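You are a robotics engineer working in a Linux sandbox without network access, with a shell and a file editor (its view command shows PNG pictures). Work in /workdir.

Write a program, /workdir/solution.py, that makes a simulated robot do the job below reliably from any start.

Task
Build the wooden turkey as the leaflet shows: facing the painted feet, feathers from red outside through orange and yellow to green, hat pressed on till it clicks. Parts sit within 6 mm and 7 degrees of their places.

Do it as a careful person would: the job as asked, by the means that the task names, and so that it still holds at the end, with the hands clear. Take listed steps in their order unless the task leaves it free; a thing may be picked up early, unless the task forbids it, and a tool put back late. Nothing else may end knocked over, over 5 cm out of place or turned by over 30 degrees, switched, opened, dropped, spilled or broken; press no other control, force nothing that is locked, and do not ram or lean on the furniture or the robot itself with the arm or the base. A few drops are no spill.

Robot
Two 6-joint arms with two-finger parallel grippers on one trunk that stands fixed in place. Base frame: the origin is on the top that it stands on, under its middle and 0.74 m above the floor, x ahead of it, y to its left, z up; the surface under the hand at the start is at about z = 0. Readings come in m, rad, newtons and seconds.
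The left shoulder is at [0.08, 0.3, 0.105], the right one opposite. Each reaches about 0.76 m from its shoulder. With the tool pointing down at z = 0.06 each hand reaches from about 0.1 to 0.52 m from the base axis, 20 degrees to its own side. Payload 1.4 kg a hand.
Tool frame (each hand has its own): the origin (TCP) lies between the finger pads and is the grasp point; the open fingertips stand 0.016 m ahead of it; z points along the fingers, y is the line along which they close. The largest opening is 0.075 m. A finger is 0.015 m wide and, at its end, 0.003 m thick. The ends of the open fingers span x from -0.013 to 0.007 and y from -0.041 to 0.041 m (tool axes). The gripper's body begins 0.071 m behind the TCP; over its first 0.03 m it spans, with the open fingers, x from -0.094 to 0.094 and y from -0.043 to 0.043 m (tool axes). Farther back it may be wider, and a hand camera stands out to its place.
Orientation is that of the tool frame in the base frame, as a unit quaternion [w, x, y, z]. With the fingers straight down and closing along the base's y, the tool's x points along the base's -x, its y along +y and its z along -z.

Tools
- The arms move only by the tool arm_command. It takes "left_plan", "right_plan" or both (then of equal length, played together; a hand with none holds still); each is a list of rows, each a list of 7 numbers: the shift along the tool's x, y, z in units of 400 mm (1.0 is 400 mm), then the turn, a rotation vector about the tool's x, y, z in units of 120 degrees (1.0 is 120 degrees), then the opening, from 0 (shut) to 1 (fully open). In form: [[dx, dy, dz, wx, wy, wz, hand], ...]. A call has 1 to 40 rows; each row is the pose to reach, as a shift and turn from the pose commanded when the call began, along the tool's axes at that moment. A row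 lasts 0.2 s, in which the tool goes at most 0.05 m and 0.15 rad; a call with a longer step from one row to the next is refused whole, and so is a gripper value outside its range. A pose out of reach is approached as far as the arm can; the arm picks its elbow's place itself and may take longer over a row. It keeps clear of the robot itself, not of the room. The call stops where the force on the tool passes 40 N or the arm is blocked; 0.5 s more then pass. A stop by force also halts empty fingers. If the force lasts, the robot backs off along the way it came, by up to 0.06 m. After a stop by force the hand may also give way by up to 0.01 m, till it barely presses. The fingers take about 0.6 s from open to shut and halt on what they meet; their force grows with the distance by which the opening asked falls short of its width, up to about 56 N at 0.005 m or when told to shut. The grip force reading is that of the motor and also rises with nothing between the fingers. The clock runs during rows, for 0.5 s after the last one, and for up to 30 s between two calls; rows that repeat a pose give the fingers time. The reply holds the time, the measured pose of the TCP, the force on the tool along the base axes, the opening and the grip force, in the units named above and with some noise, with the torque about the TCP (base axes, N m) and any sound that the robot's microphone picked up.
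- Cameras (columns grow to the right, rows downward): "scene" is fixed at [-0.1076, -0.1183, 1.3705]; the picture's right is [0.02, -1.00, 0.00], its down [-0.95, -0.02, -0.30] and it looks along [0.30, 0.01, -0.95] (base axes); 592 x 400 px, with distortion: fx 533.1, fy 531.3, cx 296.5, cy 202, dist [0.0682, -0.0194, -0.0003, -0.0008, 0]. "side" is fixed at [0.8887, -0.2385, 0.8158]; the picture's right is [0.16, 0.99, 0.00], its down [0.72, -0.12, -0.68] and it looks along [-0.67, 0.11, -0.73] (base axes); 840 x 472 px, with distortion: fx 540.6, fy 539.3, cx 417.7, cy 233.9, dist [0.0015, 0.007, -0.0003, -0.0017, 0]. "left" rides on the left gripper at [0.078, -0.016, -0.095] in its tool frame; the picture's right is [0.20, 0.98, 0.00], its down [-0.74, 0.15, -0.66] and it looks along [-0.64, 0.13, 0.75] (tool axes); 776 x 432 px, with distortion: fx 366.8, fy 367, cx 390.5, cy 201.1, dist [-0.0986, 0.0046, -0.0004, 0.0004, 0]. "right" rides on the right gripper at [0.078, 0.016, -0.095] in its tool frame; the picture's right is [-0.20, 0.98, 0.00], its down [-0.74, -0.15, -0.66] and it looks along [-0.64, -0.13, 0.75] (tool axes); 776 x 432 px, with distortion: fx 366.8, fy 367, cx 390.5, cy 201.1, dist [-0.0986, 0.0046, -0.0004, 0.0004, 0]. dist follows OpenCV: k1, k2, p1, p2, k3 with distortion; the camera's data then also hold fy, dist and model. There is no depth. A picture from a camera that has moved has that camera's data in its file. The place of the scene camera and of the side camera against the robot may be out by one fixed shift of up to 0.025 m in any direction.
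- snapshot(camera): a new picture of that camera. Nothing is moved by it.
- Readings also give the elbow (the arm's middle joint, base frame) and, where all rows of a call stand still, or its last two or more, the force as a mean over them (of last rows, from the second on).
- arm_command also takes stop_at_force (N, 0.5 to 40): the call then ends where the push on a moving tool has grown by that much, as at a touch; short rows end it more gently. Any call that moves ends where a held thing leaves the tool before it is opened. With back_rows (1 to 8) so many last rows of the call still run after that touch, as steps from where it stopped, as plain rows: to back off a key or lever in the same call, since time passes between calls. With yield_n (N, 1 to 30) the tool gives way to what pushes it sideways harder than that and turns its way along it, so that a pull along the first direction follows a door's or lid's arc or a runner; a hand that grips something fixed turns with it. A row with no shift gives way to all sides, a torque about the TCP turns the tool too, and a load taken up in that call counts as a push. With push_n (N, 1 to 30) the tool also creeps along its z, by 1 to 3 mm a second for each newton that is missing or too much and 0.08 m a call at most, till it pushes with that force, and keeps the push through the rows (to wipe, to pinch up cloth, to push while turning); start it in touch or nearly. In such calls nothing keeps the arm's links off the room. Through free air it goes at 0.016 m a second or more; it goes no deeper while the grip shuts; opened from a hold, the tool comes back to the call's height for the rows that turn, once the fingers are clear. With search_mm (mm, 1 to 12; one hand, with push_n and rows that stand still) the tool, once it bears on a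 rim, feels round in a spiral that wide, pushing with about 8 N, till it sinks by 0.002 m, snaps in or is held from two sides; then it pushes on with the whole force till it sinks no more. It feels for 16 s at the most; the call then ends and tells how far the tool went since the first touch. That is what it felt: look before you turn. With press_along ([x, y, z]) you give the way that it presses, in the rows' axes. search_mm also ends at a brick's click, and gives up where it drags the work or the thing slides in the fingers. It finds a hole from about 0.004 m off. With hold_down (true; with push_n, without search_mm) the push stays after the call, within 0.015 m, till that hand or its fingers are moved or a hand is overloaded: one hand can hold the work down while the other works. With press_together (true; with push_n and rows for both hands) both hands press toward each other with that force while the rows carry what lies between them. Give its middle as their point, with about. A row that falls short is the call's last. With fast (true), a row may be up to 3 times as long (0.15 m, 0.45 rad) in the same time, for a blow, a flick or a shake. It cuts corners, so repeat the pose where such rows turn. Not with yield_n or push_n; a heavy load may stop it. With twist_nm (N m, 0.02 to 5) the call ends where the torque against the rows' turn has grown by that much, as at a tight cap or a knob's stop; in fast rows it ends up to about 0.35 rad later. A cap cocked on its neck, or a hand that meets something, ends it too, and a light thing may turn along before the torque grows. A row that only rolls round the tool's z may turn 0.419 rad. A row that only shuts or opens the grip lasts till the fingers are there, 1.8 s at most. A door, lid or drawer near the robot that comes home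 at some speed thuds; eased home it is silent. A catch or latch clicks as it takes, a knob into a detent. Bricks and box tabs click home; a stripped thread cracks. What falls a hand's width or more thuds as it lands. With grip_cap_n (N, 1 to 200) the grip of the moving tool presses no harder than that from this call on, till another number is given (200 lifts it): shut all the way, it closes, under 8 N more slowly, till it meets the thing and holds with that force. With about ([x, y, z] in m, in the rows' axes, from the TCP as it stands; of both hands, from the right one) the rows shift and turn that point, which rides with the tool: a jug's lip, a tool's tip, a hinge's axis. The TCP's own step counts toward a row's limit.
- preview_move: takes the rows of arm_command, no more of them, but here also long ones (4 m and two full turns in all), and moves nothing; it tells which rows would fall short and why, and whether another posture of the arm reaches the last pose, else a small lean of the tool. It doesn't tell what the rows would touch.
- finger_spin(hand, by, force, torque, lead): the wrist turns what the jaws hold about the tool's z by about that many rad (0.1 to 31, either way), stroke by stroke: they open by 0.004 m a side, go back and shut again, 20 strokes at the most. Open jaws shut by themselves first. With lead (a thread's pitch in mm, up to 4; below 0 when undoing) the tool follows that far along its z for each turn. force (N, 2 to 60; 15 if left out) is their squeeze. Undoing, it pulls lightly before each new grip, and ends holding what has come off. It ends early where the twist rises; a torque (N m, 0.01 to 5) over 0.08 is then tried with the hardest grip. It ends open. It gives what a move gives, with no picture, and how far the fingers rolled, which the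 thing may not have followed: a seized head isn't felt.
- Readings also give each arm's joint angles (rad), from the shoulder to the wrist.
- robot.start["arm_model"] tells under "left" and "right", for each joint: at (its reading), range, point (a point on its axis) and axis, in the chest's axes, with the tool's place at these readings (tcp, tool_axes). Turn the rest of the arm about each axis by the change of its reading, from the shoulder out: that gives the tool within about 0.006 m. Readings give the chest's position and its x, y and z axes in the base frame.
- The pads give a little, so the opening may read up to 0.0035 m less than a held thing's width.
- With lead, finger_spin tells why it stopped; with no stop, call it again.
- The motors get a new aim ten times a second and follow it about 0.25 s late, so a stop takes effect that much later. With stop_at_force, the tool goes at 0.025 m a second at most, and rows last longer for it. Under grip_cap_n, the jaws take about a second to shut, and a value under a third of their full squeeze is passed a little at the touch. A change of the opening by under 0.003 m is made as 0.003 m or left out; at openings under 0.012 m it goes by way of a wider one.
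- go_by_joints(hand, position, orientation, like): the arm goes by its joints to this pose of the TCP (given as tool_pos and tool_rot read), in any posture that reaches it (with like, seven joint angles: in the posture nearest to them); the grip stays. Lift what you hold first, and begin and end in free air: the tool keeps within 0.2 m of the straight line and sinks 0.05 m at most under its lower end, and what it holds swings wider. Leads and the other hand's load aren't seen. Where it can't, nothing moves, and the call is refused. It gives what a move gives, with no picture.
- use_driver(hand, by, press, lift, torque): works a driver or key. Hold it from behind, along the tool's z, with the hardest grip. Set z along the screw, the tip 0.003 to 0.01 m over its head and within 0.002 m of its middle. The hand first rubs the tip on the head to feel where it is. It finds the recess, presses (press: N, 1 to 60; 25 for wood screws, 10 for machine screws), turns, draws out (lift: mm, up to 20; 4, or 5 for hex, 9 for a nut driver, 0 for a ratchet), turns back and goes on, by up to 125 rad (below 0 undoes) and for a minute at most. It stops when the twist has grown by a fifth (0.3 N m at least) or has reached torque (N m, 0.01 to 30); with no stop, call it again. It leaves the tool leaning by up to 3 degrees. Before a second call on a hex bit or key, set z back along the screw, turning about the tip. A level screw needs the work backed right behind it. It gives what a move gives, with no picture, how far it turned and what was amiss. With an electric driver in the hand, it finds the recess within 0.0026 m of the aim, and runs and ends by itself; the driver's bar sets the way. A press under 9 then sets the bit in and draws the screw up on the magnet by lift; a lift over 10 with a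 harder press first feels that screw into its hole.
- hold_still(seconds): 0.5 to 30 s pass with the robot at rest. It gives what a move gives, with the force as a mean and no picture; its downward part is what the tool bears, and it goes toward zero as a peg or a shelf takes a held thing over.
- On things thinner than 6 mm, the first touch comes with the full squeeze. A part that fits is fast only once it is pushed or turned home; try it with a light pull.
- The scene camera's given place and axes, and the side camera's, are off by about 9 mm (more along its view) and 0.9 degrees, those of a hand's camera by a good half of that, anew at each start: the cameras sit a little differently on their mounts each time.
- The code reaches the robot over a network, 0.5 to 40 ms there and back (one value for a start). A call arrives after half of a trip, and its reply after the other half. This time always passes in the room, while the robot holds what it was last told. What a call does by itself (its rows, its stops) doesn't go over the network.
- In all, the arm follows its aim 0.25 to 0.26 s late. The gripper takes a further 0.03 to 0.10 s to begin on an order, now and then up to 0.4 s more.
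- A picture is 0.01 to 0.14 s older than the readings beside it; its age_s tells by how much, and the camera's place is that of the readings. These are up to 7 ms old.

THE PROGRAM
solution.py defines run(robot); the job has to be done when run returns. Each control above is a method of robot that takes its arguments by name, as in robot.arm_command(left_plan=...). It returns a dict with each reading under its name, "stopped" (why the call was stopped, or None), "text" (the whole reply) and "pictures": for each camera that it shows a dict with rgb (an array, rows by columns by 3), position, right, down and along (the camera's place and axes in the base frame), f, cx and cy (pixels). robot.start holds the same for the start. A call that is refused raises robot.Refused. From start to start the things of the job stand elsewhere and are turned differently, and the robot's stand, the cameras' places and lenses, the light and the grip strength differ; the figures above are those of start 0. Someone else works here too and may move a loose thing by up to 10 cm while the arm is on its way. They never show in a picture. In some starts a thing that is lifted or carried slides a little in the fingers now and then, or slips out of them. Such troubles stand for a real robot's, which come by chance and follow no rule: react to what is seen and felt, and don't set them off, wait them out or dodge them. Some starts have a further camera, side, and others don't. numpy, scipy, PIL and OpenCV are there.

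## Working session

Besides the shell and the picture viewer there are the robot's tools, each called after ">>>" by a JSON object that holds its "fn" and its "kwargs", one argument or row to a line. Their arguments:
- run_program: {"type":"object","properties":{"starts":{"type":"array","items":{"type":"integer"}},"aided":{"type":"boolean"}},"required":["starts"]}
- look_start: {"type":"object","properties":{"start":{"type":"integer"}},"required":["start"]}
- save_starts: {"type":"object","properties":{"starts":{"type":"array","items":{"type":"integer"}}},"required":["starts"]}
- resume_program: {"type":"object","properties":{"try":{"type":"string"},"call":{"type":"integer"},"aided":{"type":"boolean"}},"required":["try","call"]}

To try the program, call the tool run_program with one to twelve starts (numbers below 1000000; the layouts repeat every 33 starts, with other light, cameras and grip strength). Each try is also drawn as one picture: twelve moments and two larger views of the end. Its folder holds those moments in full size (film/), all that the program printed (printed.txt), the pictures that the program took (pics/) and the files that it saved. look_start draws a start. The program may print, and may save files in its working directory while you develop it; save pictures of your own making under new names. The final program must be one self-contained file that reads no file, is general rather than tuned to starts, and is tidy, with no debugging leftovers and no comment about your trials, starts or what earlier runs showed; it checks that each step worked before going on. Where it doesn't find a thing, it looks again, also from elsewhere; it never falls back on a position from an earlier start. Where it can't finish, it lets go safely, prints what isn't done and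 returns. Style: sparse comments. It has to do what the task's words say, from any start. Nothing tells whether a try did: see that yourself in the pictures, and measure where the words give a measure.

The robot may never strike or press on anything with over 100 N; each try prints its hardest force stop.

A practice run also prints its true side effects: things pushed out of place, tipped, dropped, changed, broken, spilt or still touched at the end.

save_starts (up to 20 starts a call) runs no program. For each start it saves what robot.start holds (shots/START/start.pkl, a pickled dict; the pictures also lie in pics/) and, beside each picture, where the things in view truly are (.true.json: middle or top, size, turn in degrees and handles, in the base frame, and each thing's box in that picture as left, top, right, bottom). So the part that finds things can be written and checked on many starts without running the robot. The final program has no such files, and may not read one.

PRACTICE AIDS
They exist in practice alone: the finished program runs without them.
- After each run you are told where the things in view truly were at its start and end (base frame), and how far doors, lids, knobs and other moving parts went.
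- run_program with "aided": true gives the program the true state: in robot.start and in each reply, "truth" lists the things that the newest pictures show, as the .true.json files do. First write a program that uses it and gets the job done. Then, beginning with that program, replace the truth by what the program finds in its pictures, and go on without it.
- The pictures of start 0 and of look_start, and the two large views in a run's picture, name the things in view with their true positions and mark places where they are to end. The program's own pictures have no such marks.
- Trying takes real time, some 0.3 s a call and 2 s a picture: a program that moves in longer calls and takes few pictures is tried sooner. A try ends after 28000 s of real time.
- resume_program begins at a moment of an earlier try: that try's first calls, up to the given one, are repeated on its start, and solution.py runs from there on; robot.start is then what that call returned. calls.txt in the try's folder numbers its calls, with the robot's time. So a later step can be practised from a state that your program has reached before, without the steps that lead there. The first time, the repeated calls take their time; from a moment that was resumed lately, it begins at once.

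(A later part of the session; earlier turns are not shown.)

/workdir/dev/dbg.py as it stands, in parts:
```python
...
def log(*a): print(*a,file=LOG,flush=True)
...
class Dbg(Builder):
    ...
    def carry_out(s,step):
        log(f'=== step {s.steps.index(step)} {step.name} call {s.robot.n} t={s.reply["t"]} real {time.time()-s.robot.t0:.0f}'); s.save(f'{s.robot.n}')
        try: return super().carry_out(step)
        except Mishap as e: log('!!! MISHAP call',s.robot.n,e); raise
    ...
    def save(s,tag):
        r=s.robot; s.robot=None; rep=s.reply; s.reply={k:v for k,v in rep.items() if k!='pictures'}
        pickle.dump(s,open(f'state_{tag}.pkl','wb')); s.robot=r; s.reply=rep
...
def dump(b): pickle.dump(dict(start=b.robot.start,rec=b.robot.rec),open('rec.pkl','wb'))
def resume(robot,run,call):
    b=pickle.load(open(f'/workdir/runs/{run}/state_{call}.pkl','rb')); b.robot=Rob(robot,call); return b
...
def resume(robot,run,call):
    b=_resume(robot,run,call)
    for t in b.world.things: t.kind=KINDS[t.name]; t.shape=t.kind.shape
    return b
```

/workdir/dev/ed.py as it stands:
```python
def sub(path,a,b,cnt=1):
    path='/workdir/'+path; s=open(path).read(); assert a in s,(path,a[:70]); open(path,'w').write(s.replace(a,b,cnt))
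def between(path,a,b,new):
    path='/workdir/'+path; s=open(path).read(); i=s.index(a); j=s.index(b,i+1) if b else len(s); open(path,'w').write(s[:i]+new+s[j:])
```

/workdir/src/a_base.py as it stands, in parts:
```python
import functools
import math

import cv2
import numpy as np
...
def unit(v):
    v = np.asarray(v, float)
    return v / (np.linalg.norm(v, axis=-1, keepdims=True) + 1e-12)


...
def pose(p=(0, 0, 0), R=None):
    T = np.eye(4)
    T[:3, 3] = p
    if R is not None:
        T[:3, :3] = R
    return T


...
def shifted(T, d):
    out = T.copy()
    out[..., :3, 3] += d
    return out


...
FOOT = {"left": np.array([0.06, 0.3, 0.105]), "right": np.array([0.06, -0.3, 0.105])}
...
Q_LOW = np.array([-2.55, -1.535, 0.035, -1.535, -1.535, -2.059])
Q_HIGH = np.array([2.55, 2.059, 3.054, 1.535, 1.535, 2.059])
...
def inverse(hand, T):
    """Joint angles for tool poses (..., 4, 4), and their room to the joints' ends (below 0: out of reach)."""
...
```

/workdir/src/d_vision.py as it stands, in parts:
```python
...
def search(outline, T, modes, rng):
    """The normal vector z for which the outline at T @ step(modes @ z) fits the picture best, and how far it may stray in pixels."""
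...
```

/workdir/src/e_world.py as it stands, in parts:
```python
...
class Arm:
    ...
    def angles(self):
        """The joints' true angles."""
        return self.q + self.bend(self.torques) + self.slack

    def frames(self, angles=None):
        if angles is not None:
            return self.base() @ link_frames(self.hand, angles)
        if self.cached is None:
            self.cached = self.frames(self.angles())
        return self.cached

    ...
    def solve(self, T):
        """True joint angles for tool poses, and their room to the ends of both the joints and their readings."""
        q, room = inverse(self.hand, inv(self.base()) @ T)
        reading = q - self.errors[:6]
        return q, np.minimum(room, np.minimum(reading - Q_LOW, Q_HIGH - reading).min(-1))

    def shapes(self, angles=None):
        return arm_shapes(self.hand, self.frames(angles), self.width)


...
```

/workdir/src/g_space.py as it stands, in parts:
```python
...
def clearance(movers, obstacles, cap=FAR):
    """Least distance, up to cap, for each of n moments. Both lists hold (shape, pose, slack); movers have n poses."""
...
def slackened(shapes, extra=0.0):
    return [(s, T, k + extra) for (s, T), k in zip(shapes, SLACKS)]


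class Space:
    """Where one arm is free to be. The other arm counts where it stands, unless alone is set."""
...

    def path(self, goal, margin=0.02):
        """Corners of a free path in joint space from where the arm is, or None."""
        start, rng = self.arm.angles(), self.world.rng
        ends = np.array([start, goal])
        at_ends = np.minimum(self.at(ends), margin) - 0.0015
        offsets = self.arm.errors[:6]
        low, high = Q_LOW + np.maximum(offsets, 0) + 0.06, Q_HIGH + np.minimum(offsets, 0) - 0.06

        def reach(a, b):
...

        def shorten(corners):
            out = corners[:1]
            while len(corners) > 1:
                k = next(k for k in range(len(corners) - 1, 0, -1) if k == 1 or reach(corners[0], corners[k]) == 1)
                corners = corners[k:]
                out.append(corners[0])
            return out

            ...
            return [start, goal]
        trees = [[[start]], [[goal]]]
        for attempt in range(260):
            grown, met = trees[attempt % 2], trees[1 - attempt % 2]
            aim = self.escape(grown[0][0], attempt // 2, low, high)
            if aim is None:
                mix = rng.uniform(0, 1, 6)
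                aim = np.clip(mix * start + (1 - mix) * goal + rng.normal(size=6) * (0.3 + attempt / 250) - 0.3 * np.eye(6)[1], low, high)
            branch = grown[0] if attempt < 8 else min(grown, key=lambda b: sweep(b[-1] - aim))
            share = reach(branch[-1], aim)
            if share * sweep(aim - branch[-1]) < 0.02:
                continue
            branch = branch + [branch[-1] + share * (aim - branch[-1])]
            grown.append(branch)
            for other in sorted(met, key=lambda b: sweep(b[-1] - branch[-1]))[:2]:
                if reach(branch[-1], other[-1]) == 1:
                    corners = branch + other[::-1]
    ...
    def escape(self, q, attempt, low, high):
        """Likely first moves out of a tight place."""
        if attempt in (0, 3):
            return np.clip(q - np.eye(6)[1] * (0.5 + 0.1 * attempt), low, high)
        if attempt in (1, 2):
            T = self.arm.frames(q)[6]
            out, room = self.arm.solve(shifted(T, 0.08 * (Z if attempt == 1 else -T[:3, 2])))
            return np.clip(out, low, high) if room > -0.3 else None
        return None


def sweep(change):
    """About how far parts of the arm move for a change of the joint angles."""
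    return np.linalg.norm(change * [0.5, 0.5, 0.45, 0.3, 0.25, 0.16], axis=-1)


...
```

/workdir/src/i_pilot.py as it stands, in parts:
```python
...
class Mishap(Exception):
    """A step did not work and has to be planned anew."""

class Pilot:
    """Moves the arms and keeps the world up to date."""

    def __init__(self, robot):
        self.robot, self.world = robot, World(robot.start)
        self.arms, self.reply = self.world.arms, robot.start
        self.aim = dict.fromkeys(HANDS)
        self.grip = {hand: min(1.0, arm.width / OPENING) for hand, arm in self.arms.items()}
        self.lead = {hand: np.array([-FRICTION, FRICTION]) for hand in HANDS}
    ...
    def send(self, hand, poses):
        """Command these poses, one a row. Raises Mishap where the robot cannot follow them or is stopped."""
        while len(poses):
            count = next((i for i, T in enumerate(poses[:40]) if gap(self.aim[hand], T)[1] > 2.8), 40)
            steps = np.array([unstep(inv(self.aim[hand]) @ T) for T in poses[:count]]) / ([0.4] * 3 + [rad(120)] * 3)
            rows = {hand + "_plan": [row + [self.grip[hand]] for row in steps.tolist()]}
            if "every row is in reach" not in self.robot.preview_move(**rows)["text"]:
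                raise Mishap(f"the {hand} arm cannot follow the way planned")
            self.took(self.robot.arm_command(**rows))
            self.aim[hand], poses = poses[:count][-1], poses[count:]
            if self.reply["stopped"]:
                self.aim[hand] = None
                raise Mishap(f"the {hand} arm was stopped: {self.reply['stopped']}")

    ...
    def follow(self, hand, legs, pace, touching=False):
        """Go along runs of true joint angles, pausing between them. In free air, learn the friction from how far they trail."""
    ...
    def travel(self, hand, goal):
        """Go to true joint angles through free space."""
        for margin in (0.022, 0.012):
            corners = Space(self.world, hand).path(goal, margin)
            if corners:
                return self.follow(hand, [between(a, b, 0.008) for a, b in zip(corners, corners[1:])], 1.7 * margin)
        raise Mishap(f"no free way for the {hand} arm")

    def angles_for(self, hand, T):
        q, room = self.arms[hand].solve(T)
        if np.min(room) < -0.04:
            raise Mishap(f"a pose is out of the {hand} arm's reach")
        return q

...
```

```bash
cd /workdir/dev; python - <<'E'
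from ed import *
sub('src/a_base.py','import math\n','import math\nimport re\n')
sub('src/i_pilot.py','''class Pilot:''','''class Barred(Mishap):
    """The robot would not go through a pose."""

    def __init__(self, hand, T):
        super().__init__(f"the {hand} arm cannot follow the way planned")
        self.angles = inverse(hand, T)[0]


class Pilot:''')
sub('src/i_pilot.py','''            if "every row is in reach" not in self.robot.preview_move(**rows)["text"]:
                raise Mishap(f"the {hand} arm cannot follow the way planned")
''','''            short = re.search(r"fall short: row (\\d+)", self.robot.preview_move(**rows)["text"])
            if short:
                raise Barred(hand, poses[min(int(short[1]), count) - 1])
''')
between('src/i_pilot.py','        for margin in (0.022, 0.012):','    def angles_for','''        barred = []
        for margin in (0.022, 0.022, 0.016, 0.012, 0.012):
            corners = Space(self.world, hand).path(goal, margin, barred)
            try:
                if corners:
                    return self.follow(hand, [between(a, b, 0.008) for a, b in zip(corners, corners[1:])], 1.7 * margin)
            except Barred as refusal:
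                barred.append(refusal.angles + self.arms[hand].errors[:6])
        raise Mishap(f"no free way for the {hand} arm")

''')
between('src/g_space.py','    def path(self','        def shorten(','''    def from_other(self, Q, cap):
        """Clearance from the other arm's links."""
        return clearance(slackened(self.arm.shapes(Q)), slackened(self.other.shapes())[6:], cap)

    def path(self, goal, margin, barred=()):
        """Corners of a free path in joint space from where the arm is that stays away from the barred angles, or None."""
        start, rng = self.arm.angles(), self.world.rng
        ends = np.array([start, goal])
        offsets = self.arm.errors[:6]
        low, high = Q_LOW + np.maximum(offsets, 0) + 0.06, Q_HIGH + np.minimum(offsets, 0) - 0.06
        rules = [(self.at, margin, 0.12), (self.from_other, 3 * margin, 0.15)]
        rules += [(lambda Q, cap, q=q: np.minimum(sweep(Q - q), cap), 0.12, 0.3) for q in barred]
        rules = [(measure, wanted, slope, measure(ends, wanted) - 0.0015) for measure, wanted, slope in rules]

        def reach(a, b):
            """The share of the way from a to b that is free; near the ends, less clearance will do."""
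            Q = between(a, b)
            for part in np.array_split(np.arange(len(Q)), len(Q) // 25 + 1):
                gone = sweep(Q[part, None] - ends)
                blocked = np.any([measure(Q[part], wanted + 0.001) < np.minimum((at_ends + slope * gone).min(1), wanted)
                                  for measure, wanted, slope, at_ends in rules], 0)
                if blocked.any():
                    return max(part[blocked.argmax()] - 2, 0) / len(Q)
            return 1.0

''')
sub('src/g_space.py','''        if attempt in (1, 2):
            T = self.arm.frames(q)[6]
            out, room = self.arm.solve(shifted(T, 0.08 * (Z if attempt == 1 else -T[:3, 2])))''','''        if attempt in (1, 2, 4):
            T = self.arm.frames(q)[6]
            out, room = self.arm.solve(shifted(T, 0.08 * {1: Z, 2: -T[:3, 2], 4: unit(FOOT[self.arm.hand] * Y - T[:3, 3] * Y) + Z / 2}[attempt]))''')
sub('src/g_space.py','attempt < 8 else','attempt < 10 else')
E
cd ..; cat > solution.py <<'E'
import sys; sys.path.insert(0,'/workdir/dev')
from dbg import *
def run(robot):
    b=resume(robot,'026_start0',222)
    try:
        for st in b.steps[4:8]:
            try: b.carry_out(st)
            except Mishap:
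                if any(a.held for a in b.arms.values()): break
    except Exception: log(traceback.format_exc())
    b.save(f'{b.robot.n}'); dump(b); log('time',time.time()-b.robot.t0,b.robot.spent,b.robot.n,b.reply['t'])
E
```

```text
(no output)
```

>>> {"fn": "resume_program", "kwargs": {
  "try": "026_start0",
  "call": 222
}}

```text
start 0: the program ran to its end; ended at 540 s after 298 calls; force stops 0; side effects: none; picture: runs/027_start0/film.png
truly, at the start (base frame, m): turkey stand middle [0.328, -0.109, 0.013], turned 173.0 degrees; tail block middle [0.464, -0.456, 0.069], turned -95.0 degrees; turkey body middle [0.202, -0.429, 0.053], turned 127.0 degrees; turkey wing middle [0.316, -0.429, 0.032], turned 85.0 degrees; turkey wing middle [0.306, -0.537, 0.032], turned -95.0 degrees; turkey head middle [0.15, -0.488, 0.009], turned 29.0 degrees; red feather middle [0.235, 0.199, 0.076], turned -117.0 degrees; orange feather middle [0.351, 0.231, 0.076], turned -117.0 degrees; yellow feather middle [0.279, 0.086, 0.076], turned -117.0 degrees; green feather middle [0.253, 0.244, 0.076], turned -117.0 degrees; yellow feather middle [0.327, 0.183, 0.076], turned -117.0 degrees; orange feather middle [0.21, 0.151, 0.076], turned -117.0 degrees; red feather middle [0.303, 0.134, 0.076], turned -117.0 degrees; turkey hat middle [0.17, -0.149, 0.015], turned 123.0 degrees; feather holder middle [0.272, 0.18, 0.011], turned -117.0 degrees; parts holder middle [0.386, -0.49, 0.013], turned -95.0 degrees
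truly, at the end (base frame, m): turkey stand middle [0.328, -0.109, 0.013], turned 173.0 degrees; tail block middle [0.323, -0.153, 0.069], turned -8.0 degrees; turkey body middle [0.33, -0.094, 0.065], turned 173.0 degrees; turkey wing middle [0.27, -0.087, 0.079], turned 173.0 degrees; turkey wing middle [0.39, -0.102, 0.079], turned -7.0 degrees; turkey head middle [0.331, -0.099, 0.148], turned -7.0 degrees; red feather middle [0.41, -0.166, 0.137], turned 172.0 degrees; orange feather middle [0.352, 0.231, 0.076], turned -117.0 degrees; yellow feather middle [0.279, 0.086, 0.076], turned -117.0 degrees; green feather middle [0.253, 0.244, 0.076], turned -117.0 degrees; yellow feather middle [0.327, 0.183, 0.076], turned -117.0 degrees; orange feather middle [0.211, 0.151, 0.076], turned -117.0 degrees; red feather middle [0.235, -0.141, 0.137], turned 172.0 degrees; turkey hat middle [0.334, -0.095, 0.205], turned 73.0 degrees; parts holder middle [0.386, -0.49, 0.013], turned -95.0 degrees; feather holder middle [0.272, 0.18, 0.011], turned -117.0 degrees
```

```bash
cd /workdir; W=220 dev/L | grep -v fingers
```

```text
027_start0
=== step 4 head call 222 t=240.2 real 0
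 > pick call 222 head right at [ 0.  0. 52.] z[ 0. 10. -3.] w42 open72 cost1.3
  look 227 right  [2 seen]
  look 230 right  [2 seen]
  look 237 right head+(82/82,178,s3,x0) [2 seen]
 > hand_over call 237 head to left at [ 0.  0. 14.] z[ 0. -9.  5.] w20 open44 cost1.8 site [368.2  34.2 379. ]
  look 244 right head+(74/74,182,s1,x0)(74/74,182,s1,x0)(73/73,178,s8,x1) [1 seen]
  look 245 left head+(94/85,165,s1,x8) [8 seen]
  look 248 right head+(73/73,182,s1,x0)(73/73,182,s1,x0)(72/72,179,s8,x2) [1 seen]
  look 249 left head+(87/78,168,s1,x3) [8 seen]
  look 258 left head+(92/81,172,s3,x1) [8 seen]
 > hand_over call 260 head to right at [ 0.  0. 52.] z[ 0. -5. -9.] w42 open66 cost2.0 site [360.5 -53.2 401.5]
  look 269 left head+(83/66,172,s0,x1) [1 seen]
  look 270 right head+(99/93,172,s1,x3) [1 seen]
  look 273 left head+(95/78,172,s0,x1) [1 seen]
  look 274 right head+(98/87,148,s1,x3) [1 seen]
  look 283 right head+(94/83,157,s2,x3) [1 seen]
 > seat call 285 head right at [ 0.  -0.7 51.3] z[-0. -5. -9.] w42 open72 cost0.4
  look 288 right head+(94/86,152,s0,x0) [11 seen]
    tip call 288 [ 0.6  1.1 15.8] rot [ 0.1 -0.2 -0.1] sd [0.2 0.4 0.3] F [-1.7, -1.9, 0.3]
    tip call 290 [-1.3 -0.7  2.4] rot [-0.2  0.2 -0.1] sd [0.8 0.7 0.6] F [2.6, 0.9, 2.8]
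  look 291 right head+(96/89,152,s0,x0) [11 seen]
    tip call 291 [-1.2 -0.1  1.8] rot [ 0.   0.2 -0. ] sd [0.2 0.3 0.2] F [2.6, 0.9, 2.8]
    tip call 293 [-0.8 -0.7  3.2] rot [-0.2  0.2  0. ] sd [0.3 0.4 0.3] F [3.1, 0.0, 1.3]
  look 294 right head+(98/91,152,s0,x0) [11 seen]
    tip call 294 [-0.8 -0.6  3.3] rot [-0.1  0.2  0.1] sd [0.1 0.2 0.2] F [3.1, 0.0, 1.3]
    tip call 296 [-0.6 -0.5 -4.8] rot [0. 0. 0.] sd [0.6 0.5 0.4] F [1.9, 1.2, 2.2]
    tip call 298 [-0.6 -0.5 -7.9] rot [0. 0. 0.] sd [0.7 0.6 0.5] F [1.4, 0.6, 1.9]
    tip call 300 [ -0.9  -0.4 -19.1] rot [-0.1  0.3  0. ] sd [0.8 0.8 0.6] F [3.1, 1.2, 2.4]
  look 302 right head+(98/86,135,s0,x0) [12 seen]
    tip call 302 [ -0.1  -0.4 -19.2] rot [-0.1  0.1  0.1] sd [0.1 0.2 0.2] F [0.4, 0.0, -0.4]
 > let_go call 302 
  look 307 right  [12 seen]
    tip call 307 [  0.1   0.2 -18.8] rot [ 2.3 -0.4  0.3] sd [0.2 0.3 0.3] F [1.2, 0.3, -1.6]
=== step 5 hat call 307 t=326.1 real 98
 > pick call 307 hat right at [ 0.  0. 21.] z[ 7.  0. -7.] w28 open57 cost0.3
  look 312 right  [9 seen]
  look 315 right wing+(59/41,22,s0,x0)(68/55,22,s0,x0)(82/59,22,s6,x0) [11 seen]
  look 322 right hat+(94/90,98,s2,x1) [12 seen]
 > seat call 322 hat right at [ 0.7 -0.1 19.4] z[ 7.  0. -7.] w28 open57 cost0.3
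  look 325 right hat+(99/97,107,s1,x1) [10 seen]
    tip call 325 [-1.4  1.1 15.5] rot [-0.  -0.2 -0.9] sd [0.3 0.4 0.2] F [-2.0, -1.8, -2.1]
    tip call 327 [ 1.4 -0.5 -0.1] rot [ 0.5 -0.6  0.7] sd [0.6 0.6 0.6] F [2.6, 0.4, 1.7]
  look 328 right hat+(98/95,106,s1,x1) [11 seen]
    tip call 328 [ 1.3  0.  -0.3] rot [ 0.6 -0.6  0.4] sd [0.3 0.3 0.2] F [2.6, 0.4, 1.7]
    tip call 330 [0.  0.1 1.8] rot [ 0.4 -0.4 -0.1] sd [0.4 0.4 0.3] F [1.7, 0.4, 1.7]
  look 331 right hat+(99/96,107,s1,x0) [11 seen]
    tip call 331 [ 0.3 -0.1  2. ] rot [ 0.4 -0.5 -0.5] sd [0.2 0.3 0.2] F [1.7, 0.4, 1.7]
    tip call 333 [-0.9  1.1 -4.6] rot [ 0.1  0.1 -0.3] sd [0.6 0.5 0.6] F [0.6, 1.0, 2.4]
    tip call 335 [ 0.  -1.6 -6.9] rot [-0.2  0.3  0.2] sd [0.6 0.6 0.7] F [2.5, 0.0, 2.1]
    tip call 337 [-0.5 -0.7 -7.7] rot [-0.2  0.3  0. ] sd [0.7 0.6 0.7] F [0.6, 1.6, 2.5]
 > press_hat call 337 
    tip call 339 [ 0.4  0.  -9.3] rot [0.  0.  0.1] sd [0.7 0.6 0.7] F [-0.1, -0.6, 4.8]
  REPLY 341 None | heard: snap
    tip call 341 [  1.7   1.1 -10.9] rot [ 0.3 -0.3  0.1] sd [0.7 0.6 0.7] F [1.5, 0.5, 9.9]
    tip call 343 [  3.4   2.2 -12.6] rot [ 0.6 -0.8  0.2] sd [0.7 0.7 0.7] F [-0.1, 1.8, 13.5]
    tip call 345 [  4.5   2.6 -14.4] rot [ 0.8 -1.1  0.2] sd [0.7 0.7 0.7] F [1.3, 1.8, 17.0]
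    tip call 347 [  5.9   3.3 -19.6] rot [ 1.4 -1.8  0.3] sd [0.7 0.7 0.7] F [0.8, 0.9, 18.9]
    tip call 349 [  6.6   3.5 -20.9] rot [ 1.5 -2.1  0.3] sd [0.7 0.7 0.7] F [0.7, 1.9, 24.4]
    tip call 351 [  7.7   3.5 -21.8] rot [ 1.5 -2.4  0.5] sd [0.7 0.7 0.7] F [0.2, 1.3, 27.7]
  look 353 right hat+(99/96,107,s0,x1) [11 seen]
    tip call 353 [ 0.9  1.1 -8.6] rot [-0.   0.1 -0.1] sd [0.2 0.3 0.2] F [-0.1, 0.1, 5.1]
 > let_go call 353 
  look 358 right head+(51/40,91,s1,x43)(96/84,95,s2,x0)(96/84,95,s18,x0) [11 seen]
    tip call 358 [ 0.   0.1 -8.5] rot [-0.4  0.  -0.5] sd [0.3 0.4 0.4] F [-0.3, 0.2, 0.0]
=== step 6 red call 358 t=376.6 real 167
 > pick call 358 red right at [ 0.  0. 98.] z[ 7.  0. -7.] w6 open36 cost0.2
  look 363 right  [8 seen]
  look 366 right  [8 seen]
  look 373 right red+(94/94,85,s1,x1) [7 seen]
 > hand_over call 373 red to left at [ 0.  0. 66.] z[-10.   0.  -0.] w6 open30 cost1.6 site [325.8  70.  388.5]
  look 380 right red+(95/95,126,s1,x0) [1 seen]
  look 381 left red+(97/97,136,s1,x4) [14 seen]
  look 384 right red+(96/96,127,s1,x0) [1 seen]
  look 385 left red+(92/92,117,s1,x1) [14 seen]
  look 394 left red+(88/88,105,s1,x1) [13 seen]
 > hand_over call 396 red to right at [ 0.  0. 98.] z[10.  0. -3.] w6 open30 cost2.5 site [450.4  73.3 345.3]
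  look 403 left red+(89/89,105,s1,x0) [4 seen]
  look 404 right red+(89/81,130,s1,x1) [8 seen]
  look 407 left red+(88/88,106,s1,x0) [4 seen]
  look 408 right red+(94/93,130,s1,x3) [6 seen]
  look 417 right red+(96/96,126,s1,x2) [5 seen]
 > seat call 419 red right at [ 0.4 -0.1 98.4] z[10.  0. -3.] w6 open36 cost0.9
  look 424 right red+(97/96,125,s1,x1) [2 seen]
    tip call 424 [-0.4  1.3 15. ] rot [-0.8  0.2 -0.7] sd [1.6 0.6 0.7] F [-3.3, -0.5, -2.5]
 > helper_view call 424 
    tip call 428 [-5.5 -1.  -0. ] rot [ 0.2 -0.4 -0.3] sd [1.6 0.9 0.9] F [3.2, 0.4, 2.2]
    tip call 430 [-3.  -2.6  0.9] rot [-0.1 -0.4 -0. ] sd [1.6 0.9 0.9] F [3.4, 0.2, 2.2]
    tip call 432 [-1.  -1.4  1.9] rot [-0.  -0.  -0.1] sd [1.6 0.9 0.9] F [3.0, 1.0, 2.3]
  look 433 right red+(98/98,125,s1,x1) [2 seen]
  look 434 left red+(99/99,158,s1,x3) [10 seen]
    tip call 434 [-3.1 -0.6  2. ] rot [ 0.3  0.3 -0.1] sd [0.3 0.4 0.3] F [3.0, 1.0, 2.3]
    tip call 436 [0.8 0.2 1.1] rot [ 0.3 -0.3 -0.2] sd [0.4 0.6 0.5] F [2.6, 1.4, 2.2]
  look 437 right red+(99/99,123,s1,x0) [2 seen]
  look 438 left wing?(56/56,55,s0,x0)(55/55,55,s0,x0)(55/55,55,s4,x1) red+(99/98,161,s1,x3) [9 seen]
    tip call 438 [ 0.3 -0.3  1.3] rot [-0.  -0.3 -0.3] sd [0.2 0.4 0.2] F [2.6, 1.4, 2.2]
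    tip call 440 [-0.6 -0.3 -1.7] rot [-0.1  0.1  0.1] sd [0.5 0.6 0.6] F [2.8, 1.3, 2.6]
    tip call 442 [-0.8 -0.4 -2. ] rot [-0.4  1.1 -0. ] sd [0.6 0.7 0.7] F [3.7, 1.2, 2.9]
    tip call 446 [ 0.4 -0.8  2.6] rot [ 0.1  0.  -0.1] sd [2.2 3.3 2.4] F [2.8, 1.3, 2.5]
  look 447 right red+(98/98,124,s1,x0) [2 seen]
  look 448 left red+(99/99,161,s1,x0) [10 seen]
    tip call 448 [ 0.2 -0.3  2.3] rot [-0.1 -0.3 -0.2] sd [0.3 0.7 0.3] F [2.8, 1.3, 2.5]
    tip call 450 [-0.8  0.4 -1.7] rot [-0.3  0.1 -0. ] sd [0.6 0.9 0.6] F [3.4, 2.0, 2.1]
    tip call 452 [-0.8  0.2 -2.1] rot [-0.5  1.   0.4] sd [0.6 0.9 0.7] F [3.0, 0.2, 3.5]
    tip call 456 [-1.7  0.6  2.8] rot [ 0.1  0.  -0. ] sd [2.2 3.3 2.4] F [2.8, 1.1, 2.0]
  look 457 right red+(98/97,124,s1,x0) [2 seen]
  look 458 left wing+(60/60,63,s0,x3)(62/62,63,s0,x2)(62/57,63,s4,x1) red+(99/98,160,s1,x2) [10 seen]
    tip call 458 [-1.9  1.   2.5] rot [ 0.1 -0.2 -0.1] sd [0.4 0.8 0.3] F [2.8, 1.1, 2.0]
    tip call 460 [1.  0.8 1.9] rot [-0.2 -0.2 -0.2] sd [0.4 0.9 0.4] F [3.7, 0.5, 1.9]
  look 461 right red+(99/99,124,s1,x0) [2 seen]
  look 462 left wing+(59/59,63,s0,x0)(60/60,63,s0,x0)(60/60,63,s4,x1) red+(96/96,161,s0,x1) [10 seen]
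    tip call 462 [0.8 0.9 2.1] rot [-0.2 -0.2 -0.2] sd [0.3 0.7 0.3] F [3.7, 0.5, 1.9]
    tip call 464 [-0.7  0.5 -2. ] rot [-0.4  0.4  0.1] sd [0.6 0.9 0.7] F [3.4, 1.5, 2.3]
    tip call 466 [-0.6  0.4 -7. ] rot [-0.3  0.1  0.1] sd [0.6 0.9 0.7] F [3.7, 0.7, 1.5]
    tip call 468 [ -0.5   0.1 -16.5] rot [-0.2 -0.1  0.2] sd [0.7 1.  0.8] F [3.3, -0.2, 1.6]
  look 470 right red+(98/97,124,s1,x0) [2 seen]
  look 471 left wing+(61/61,62,s0,x1)(61/61,62,s0,x1)(63/63,62,s4,x1) red+(99/99,148,s1,x2) [10 seen]
    tip call 471 [ -0.5   0.3 -16.6] rot [-0.2 -0.1  0.2] sd [0.3 0.6 0.3] F [0.1, 0.0, -0.4]
 > let_go call 471 
  look 476 right  [2 seen]
    tip call 476 [  0.4  -0.1 -19.2] rot [-0.2 -3.1 -0.1] sd [0.3 0.3 1.3] F [-0.4, 0.2, -0.1]
=== step 7 red call 476 t=491.3 real 325
 > pick call 476 red left at [ 0.  0. 89.] z[ 0. -7. -7.] w33 open49 cost0.7
  look 483 left  [15 seen]
  look 486 left  [13 seen]
  look 493 left red+(99/99,232,s3,x1) orange?(52/50,61,s2,x6)(54/52,61,s2,x6)(68/63,59,s52,x2) [12 seen]
 > seat call 493 red left at [ 0.  -1.3 90.4] z[-0. -7. -7.] w33 open63 cost0.6
  look 496 left red+(99/99,232,s1,x0) [2 seen]
    tip call 496 [-5.1  6.9 21.4] rot [1.6 0.2 0.3] sd [0.6 0.9 0.5] F [0.4, 2.7, -2.1]
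 > helper_view call 496 
    tip call 500 [-0.2 -0.6  4.2] rot [ 0.  -0.  -0.1] sd [0.9 1.1 0.7] F [-0.3, 0.2, 0.8]
  look 501 left red+(99/99,233,s1,x0) [3 seen]
  look 502 right red+(98/98,220,s1,x9) [11 seen]
    tip call 502 [-1.3 -0.3  4.3] rot [-0.2  0.1  0.5] sd [0.2 0.6 0.2] F [-0.3, 0.2, 0.8]
    tip call 504 [ 0.5 -0.3  1.8] rot [ 0.  -0.   0.2] sd [0.5 0.7 0.4] F [-0.4, -0.2, 0.8]
  look 505 left red+(99/99,233,s1,x0) [3 seen]
  look 506 right red+(98/98,222,s1,x3) [11 seen]
    tip call 506 [ 0.2 -0.1  1.9] rot [0.  0.  0.4] sd [0.2 0.5 0.2] F [-0.4, -0.2, 0.8]
    tip call 508 [-0.1  0.2 -5.4] rot [ 0.1 -0.1  0.1] sd [0.6 0.7 0.5] F [-0.7, -0.6, 0.7]
    tip call 510 [-0.1 -0.  -9.1] rot [-0.1 -0.1 -0.1] sd [0.7 0.8 0.5] F [-0.5, 0.2, 1.9]
    tip call 512 [  0.5   0.1 -17.1] rot [ 0.  -0.1 -0.1] sd [0.9 0.9 0.7] F [0.3, 1.0, 1.7]
  look 514 left red+(98/97,232,s1,x1) [4 seen]
  look 515 right red+(99/99,201,s1,x1) [11 seen]
    tip call 515 [  0.2  -0.  -17.2] rot [ 0.  -0.1  0.2] sd [0.2 0.4 0.2] F [-1.1, 0.4, -0.2]
 > let_go call 515 
  look 520 left rack+(59/35,55,s1,x1)(59/35,55,s1,x1)(48/43,43,s7,x8) [3 seen]
    tip call 520 [ -0.4   0.1 -19.4] rot [ 0.4  2.4 -0.9] sd [0.2 0.3 0.4] F [0.9, -2.7, 0.3]
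time 383.2947528362274 354.01194882392883 520 539.8
```

View /workdir/runs/027_start0/film.png

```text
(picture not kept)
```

```bash
cd /workdir/runs/027_start0; cat ../../dev/mont.py; python - <<'E'
import cv2,numpy as np
fs=['v0227_right','v0230_right','v0237_right','v0245_left','v0358_right','v0515_right']
ims=[cv2.resize(cv2.imread(f+'.jpg'),(776,432)) for f in fs]
cv2.imwrite('/tmp/m.jpg',np.vstack([np.hstack(ims[i:i+2]) for i in (0,2,4)]))
E
```

```text
import cv2, numpy as np, sys, glob
def mont(files, cols, scale=1.0, labels=None):
    ims=[cv2.imread(f) if isinstance(f,str) else f for f in files]
    ims=[cv2.resize(i,None,fx=scale,fy=scale,interpolation=cv2.INTER_CUBIC if scale>1 else cv2.INTER_AREA) for i in ims]
    h=max(i.shape[0] for i in ims); w=max(i.shape[1] for i in ims)
    rows=(len(ims)+cols-1)//cols
    out=np.zeros((rows*h,cols*w,3),np.uint8)
    for k,i in enumerate(ims):
        r,c=divmod(k,cols); out[r*h:r*h+i.shape[0],c*w:c*w+i.shape[1]]=i
        if labels: cv2.putText(out,str(labels[k]),(c*w+4,r*h+18),0,0.6,(0,255,255),2)
    return out
```

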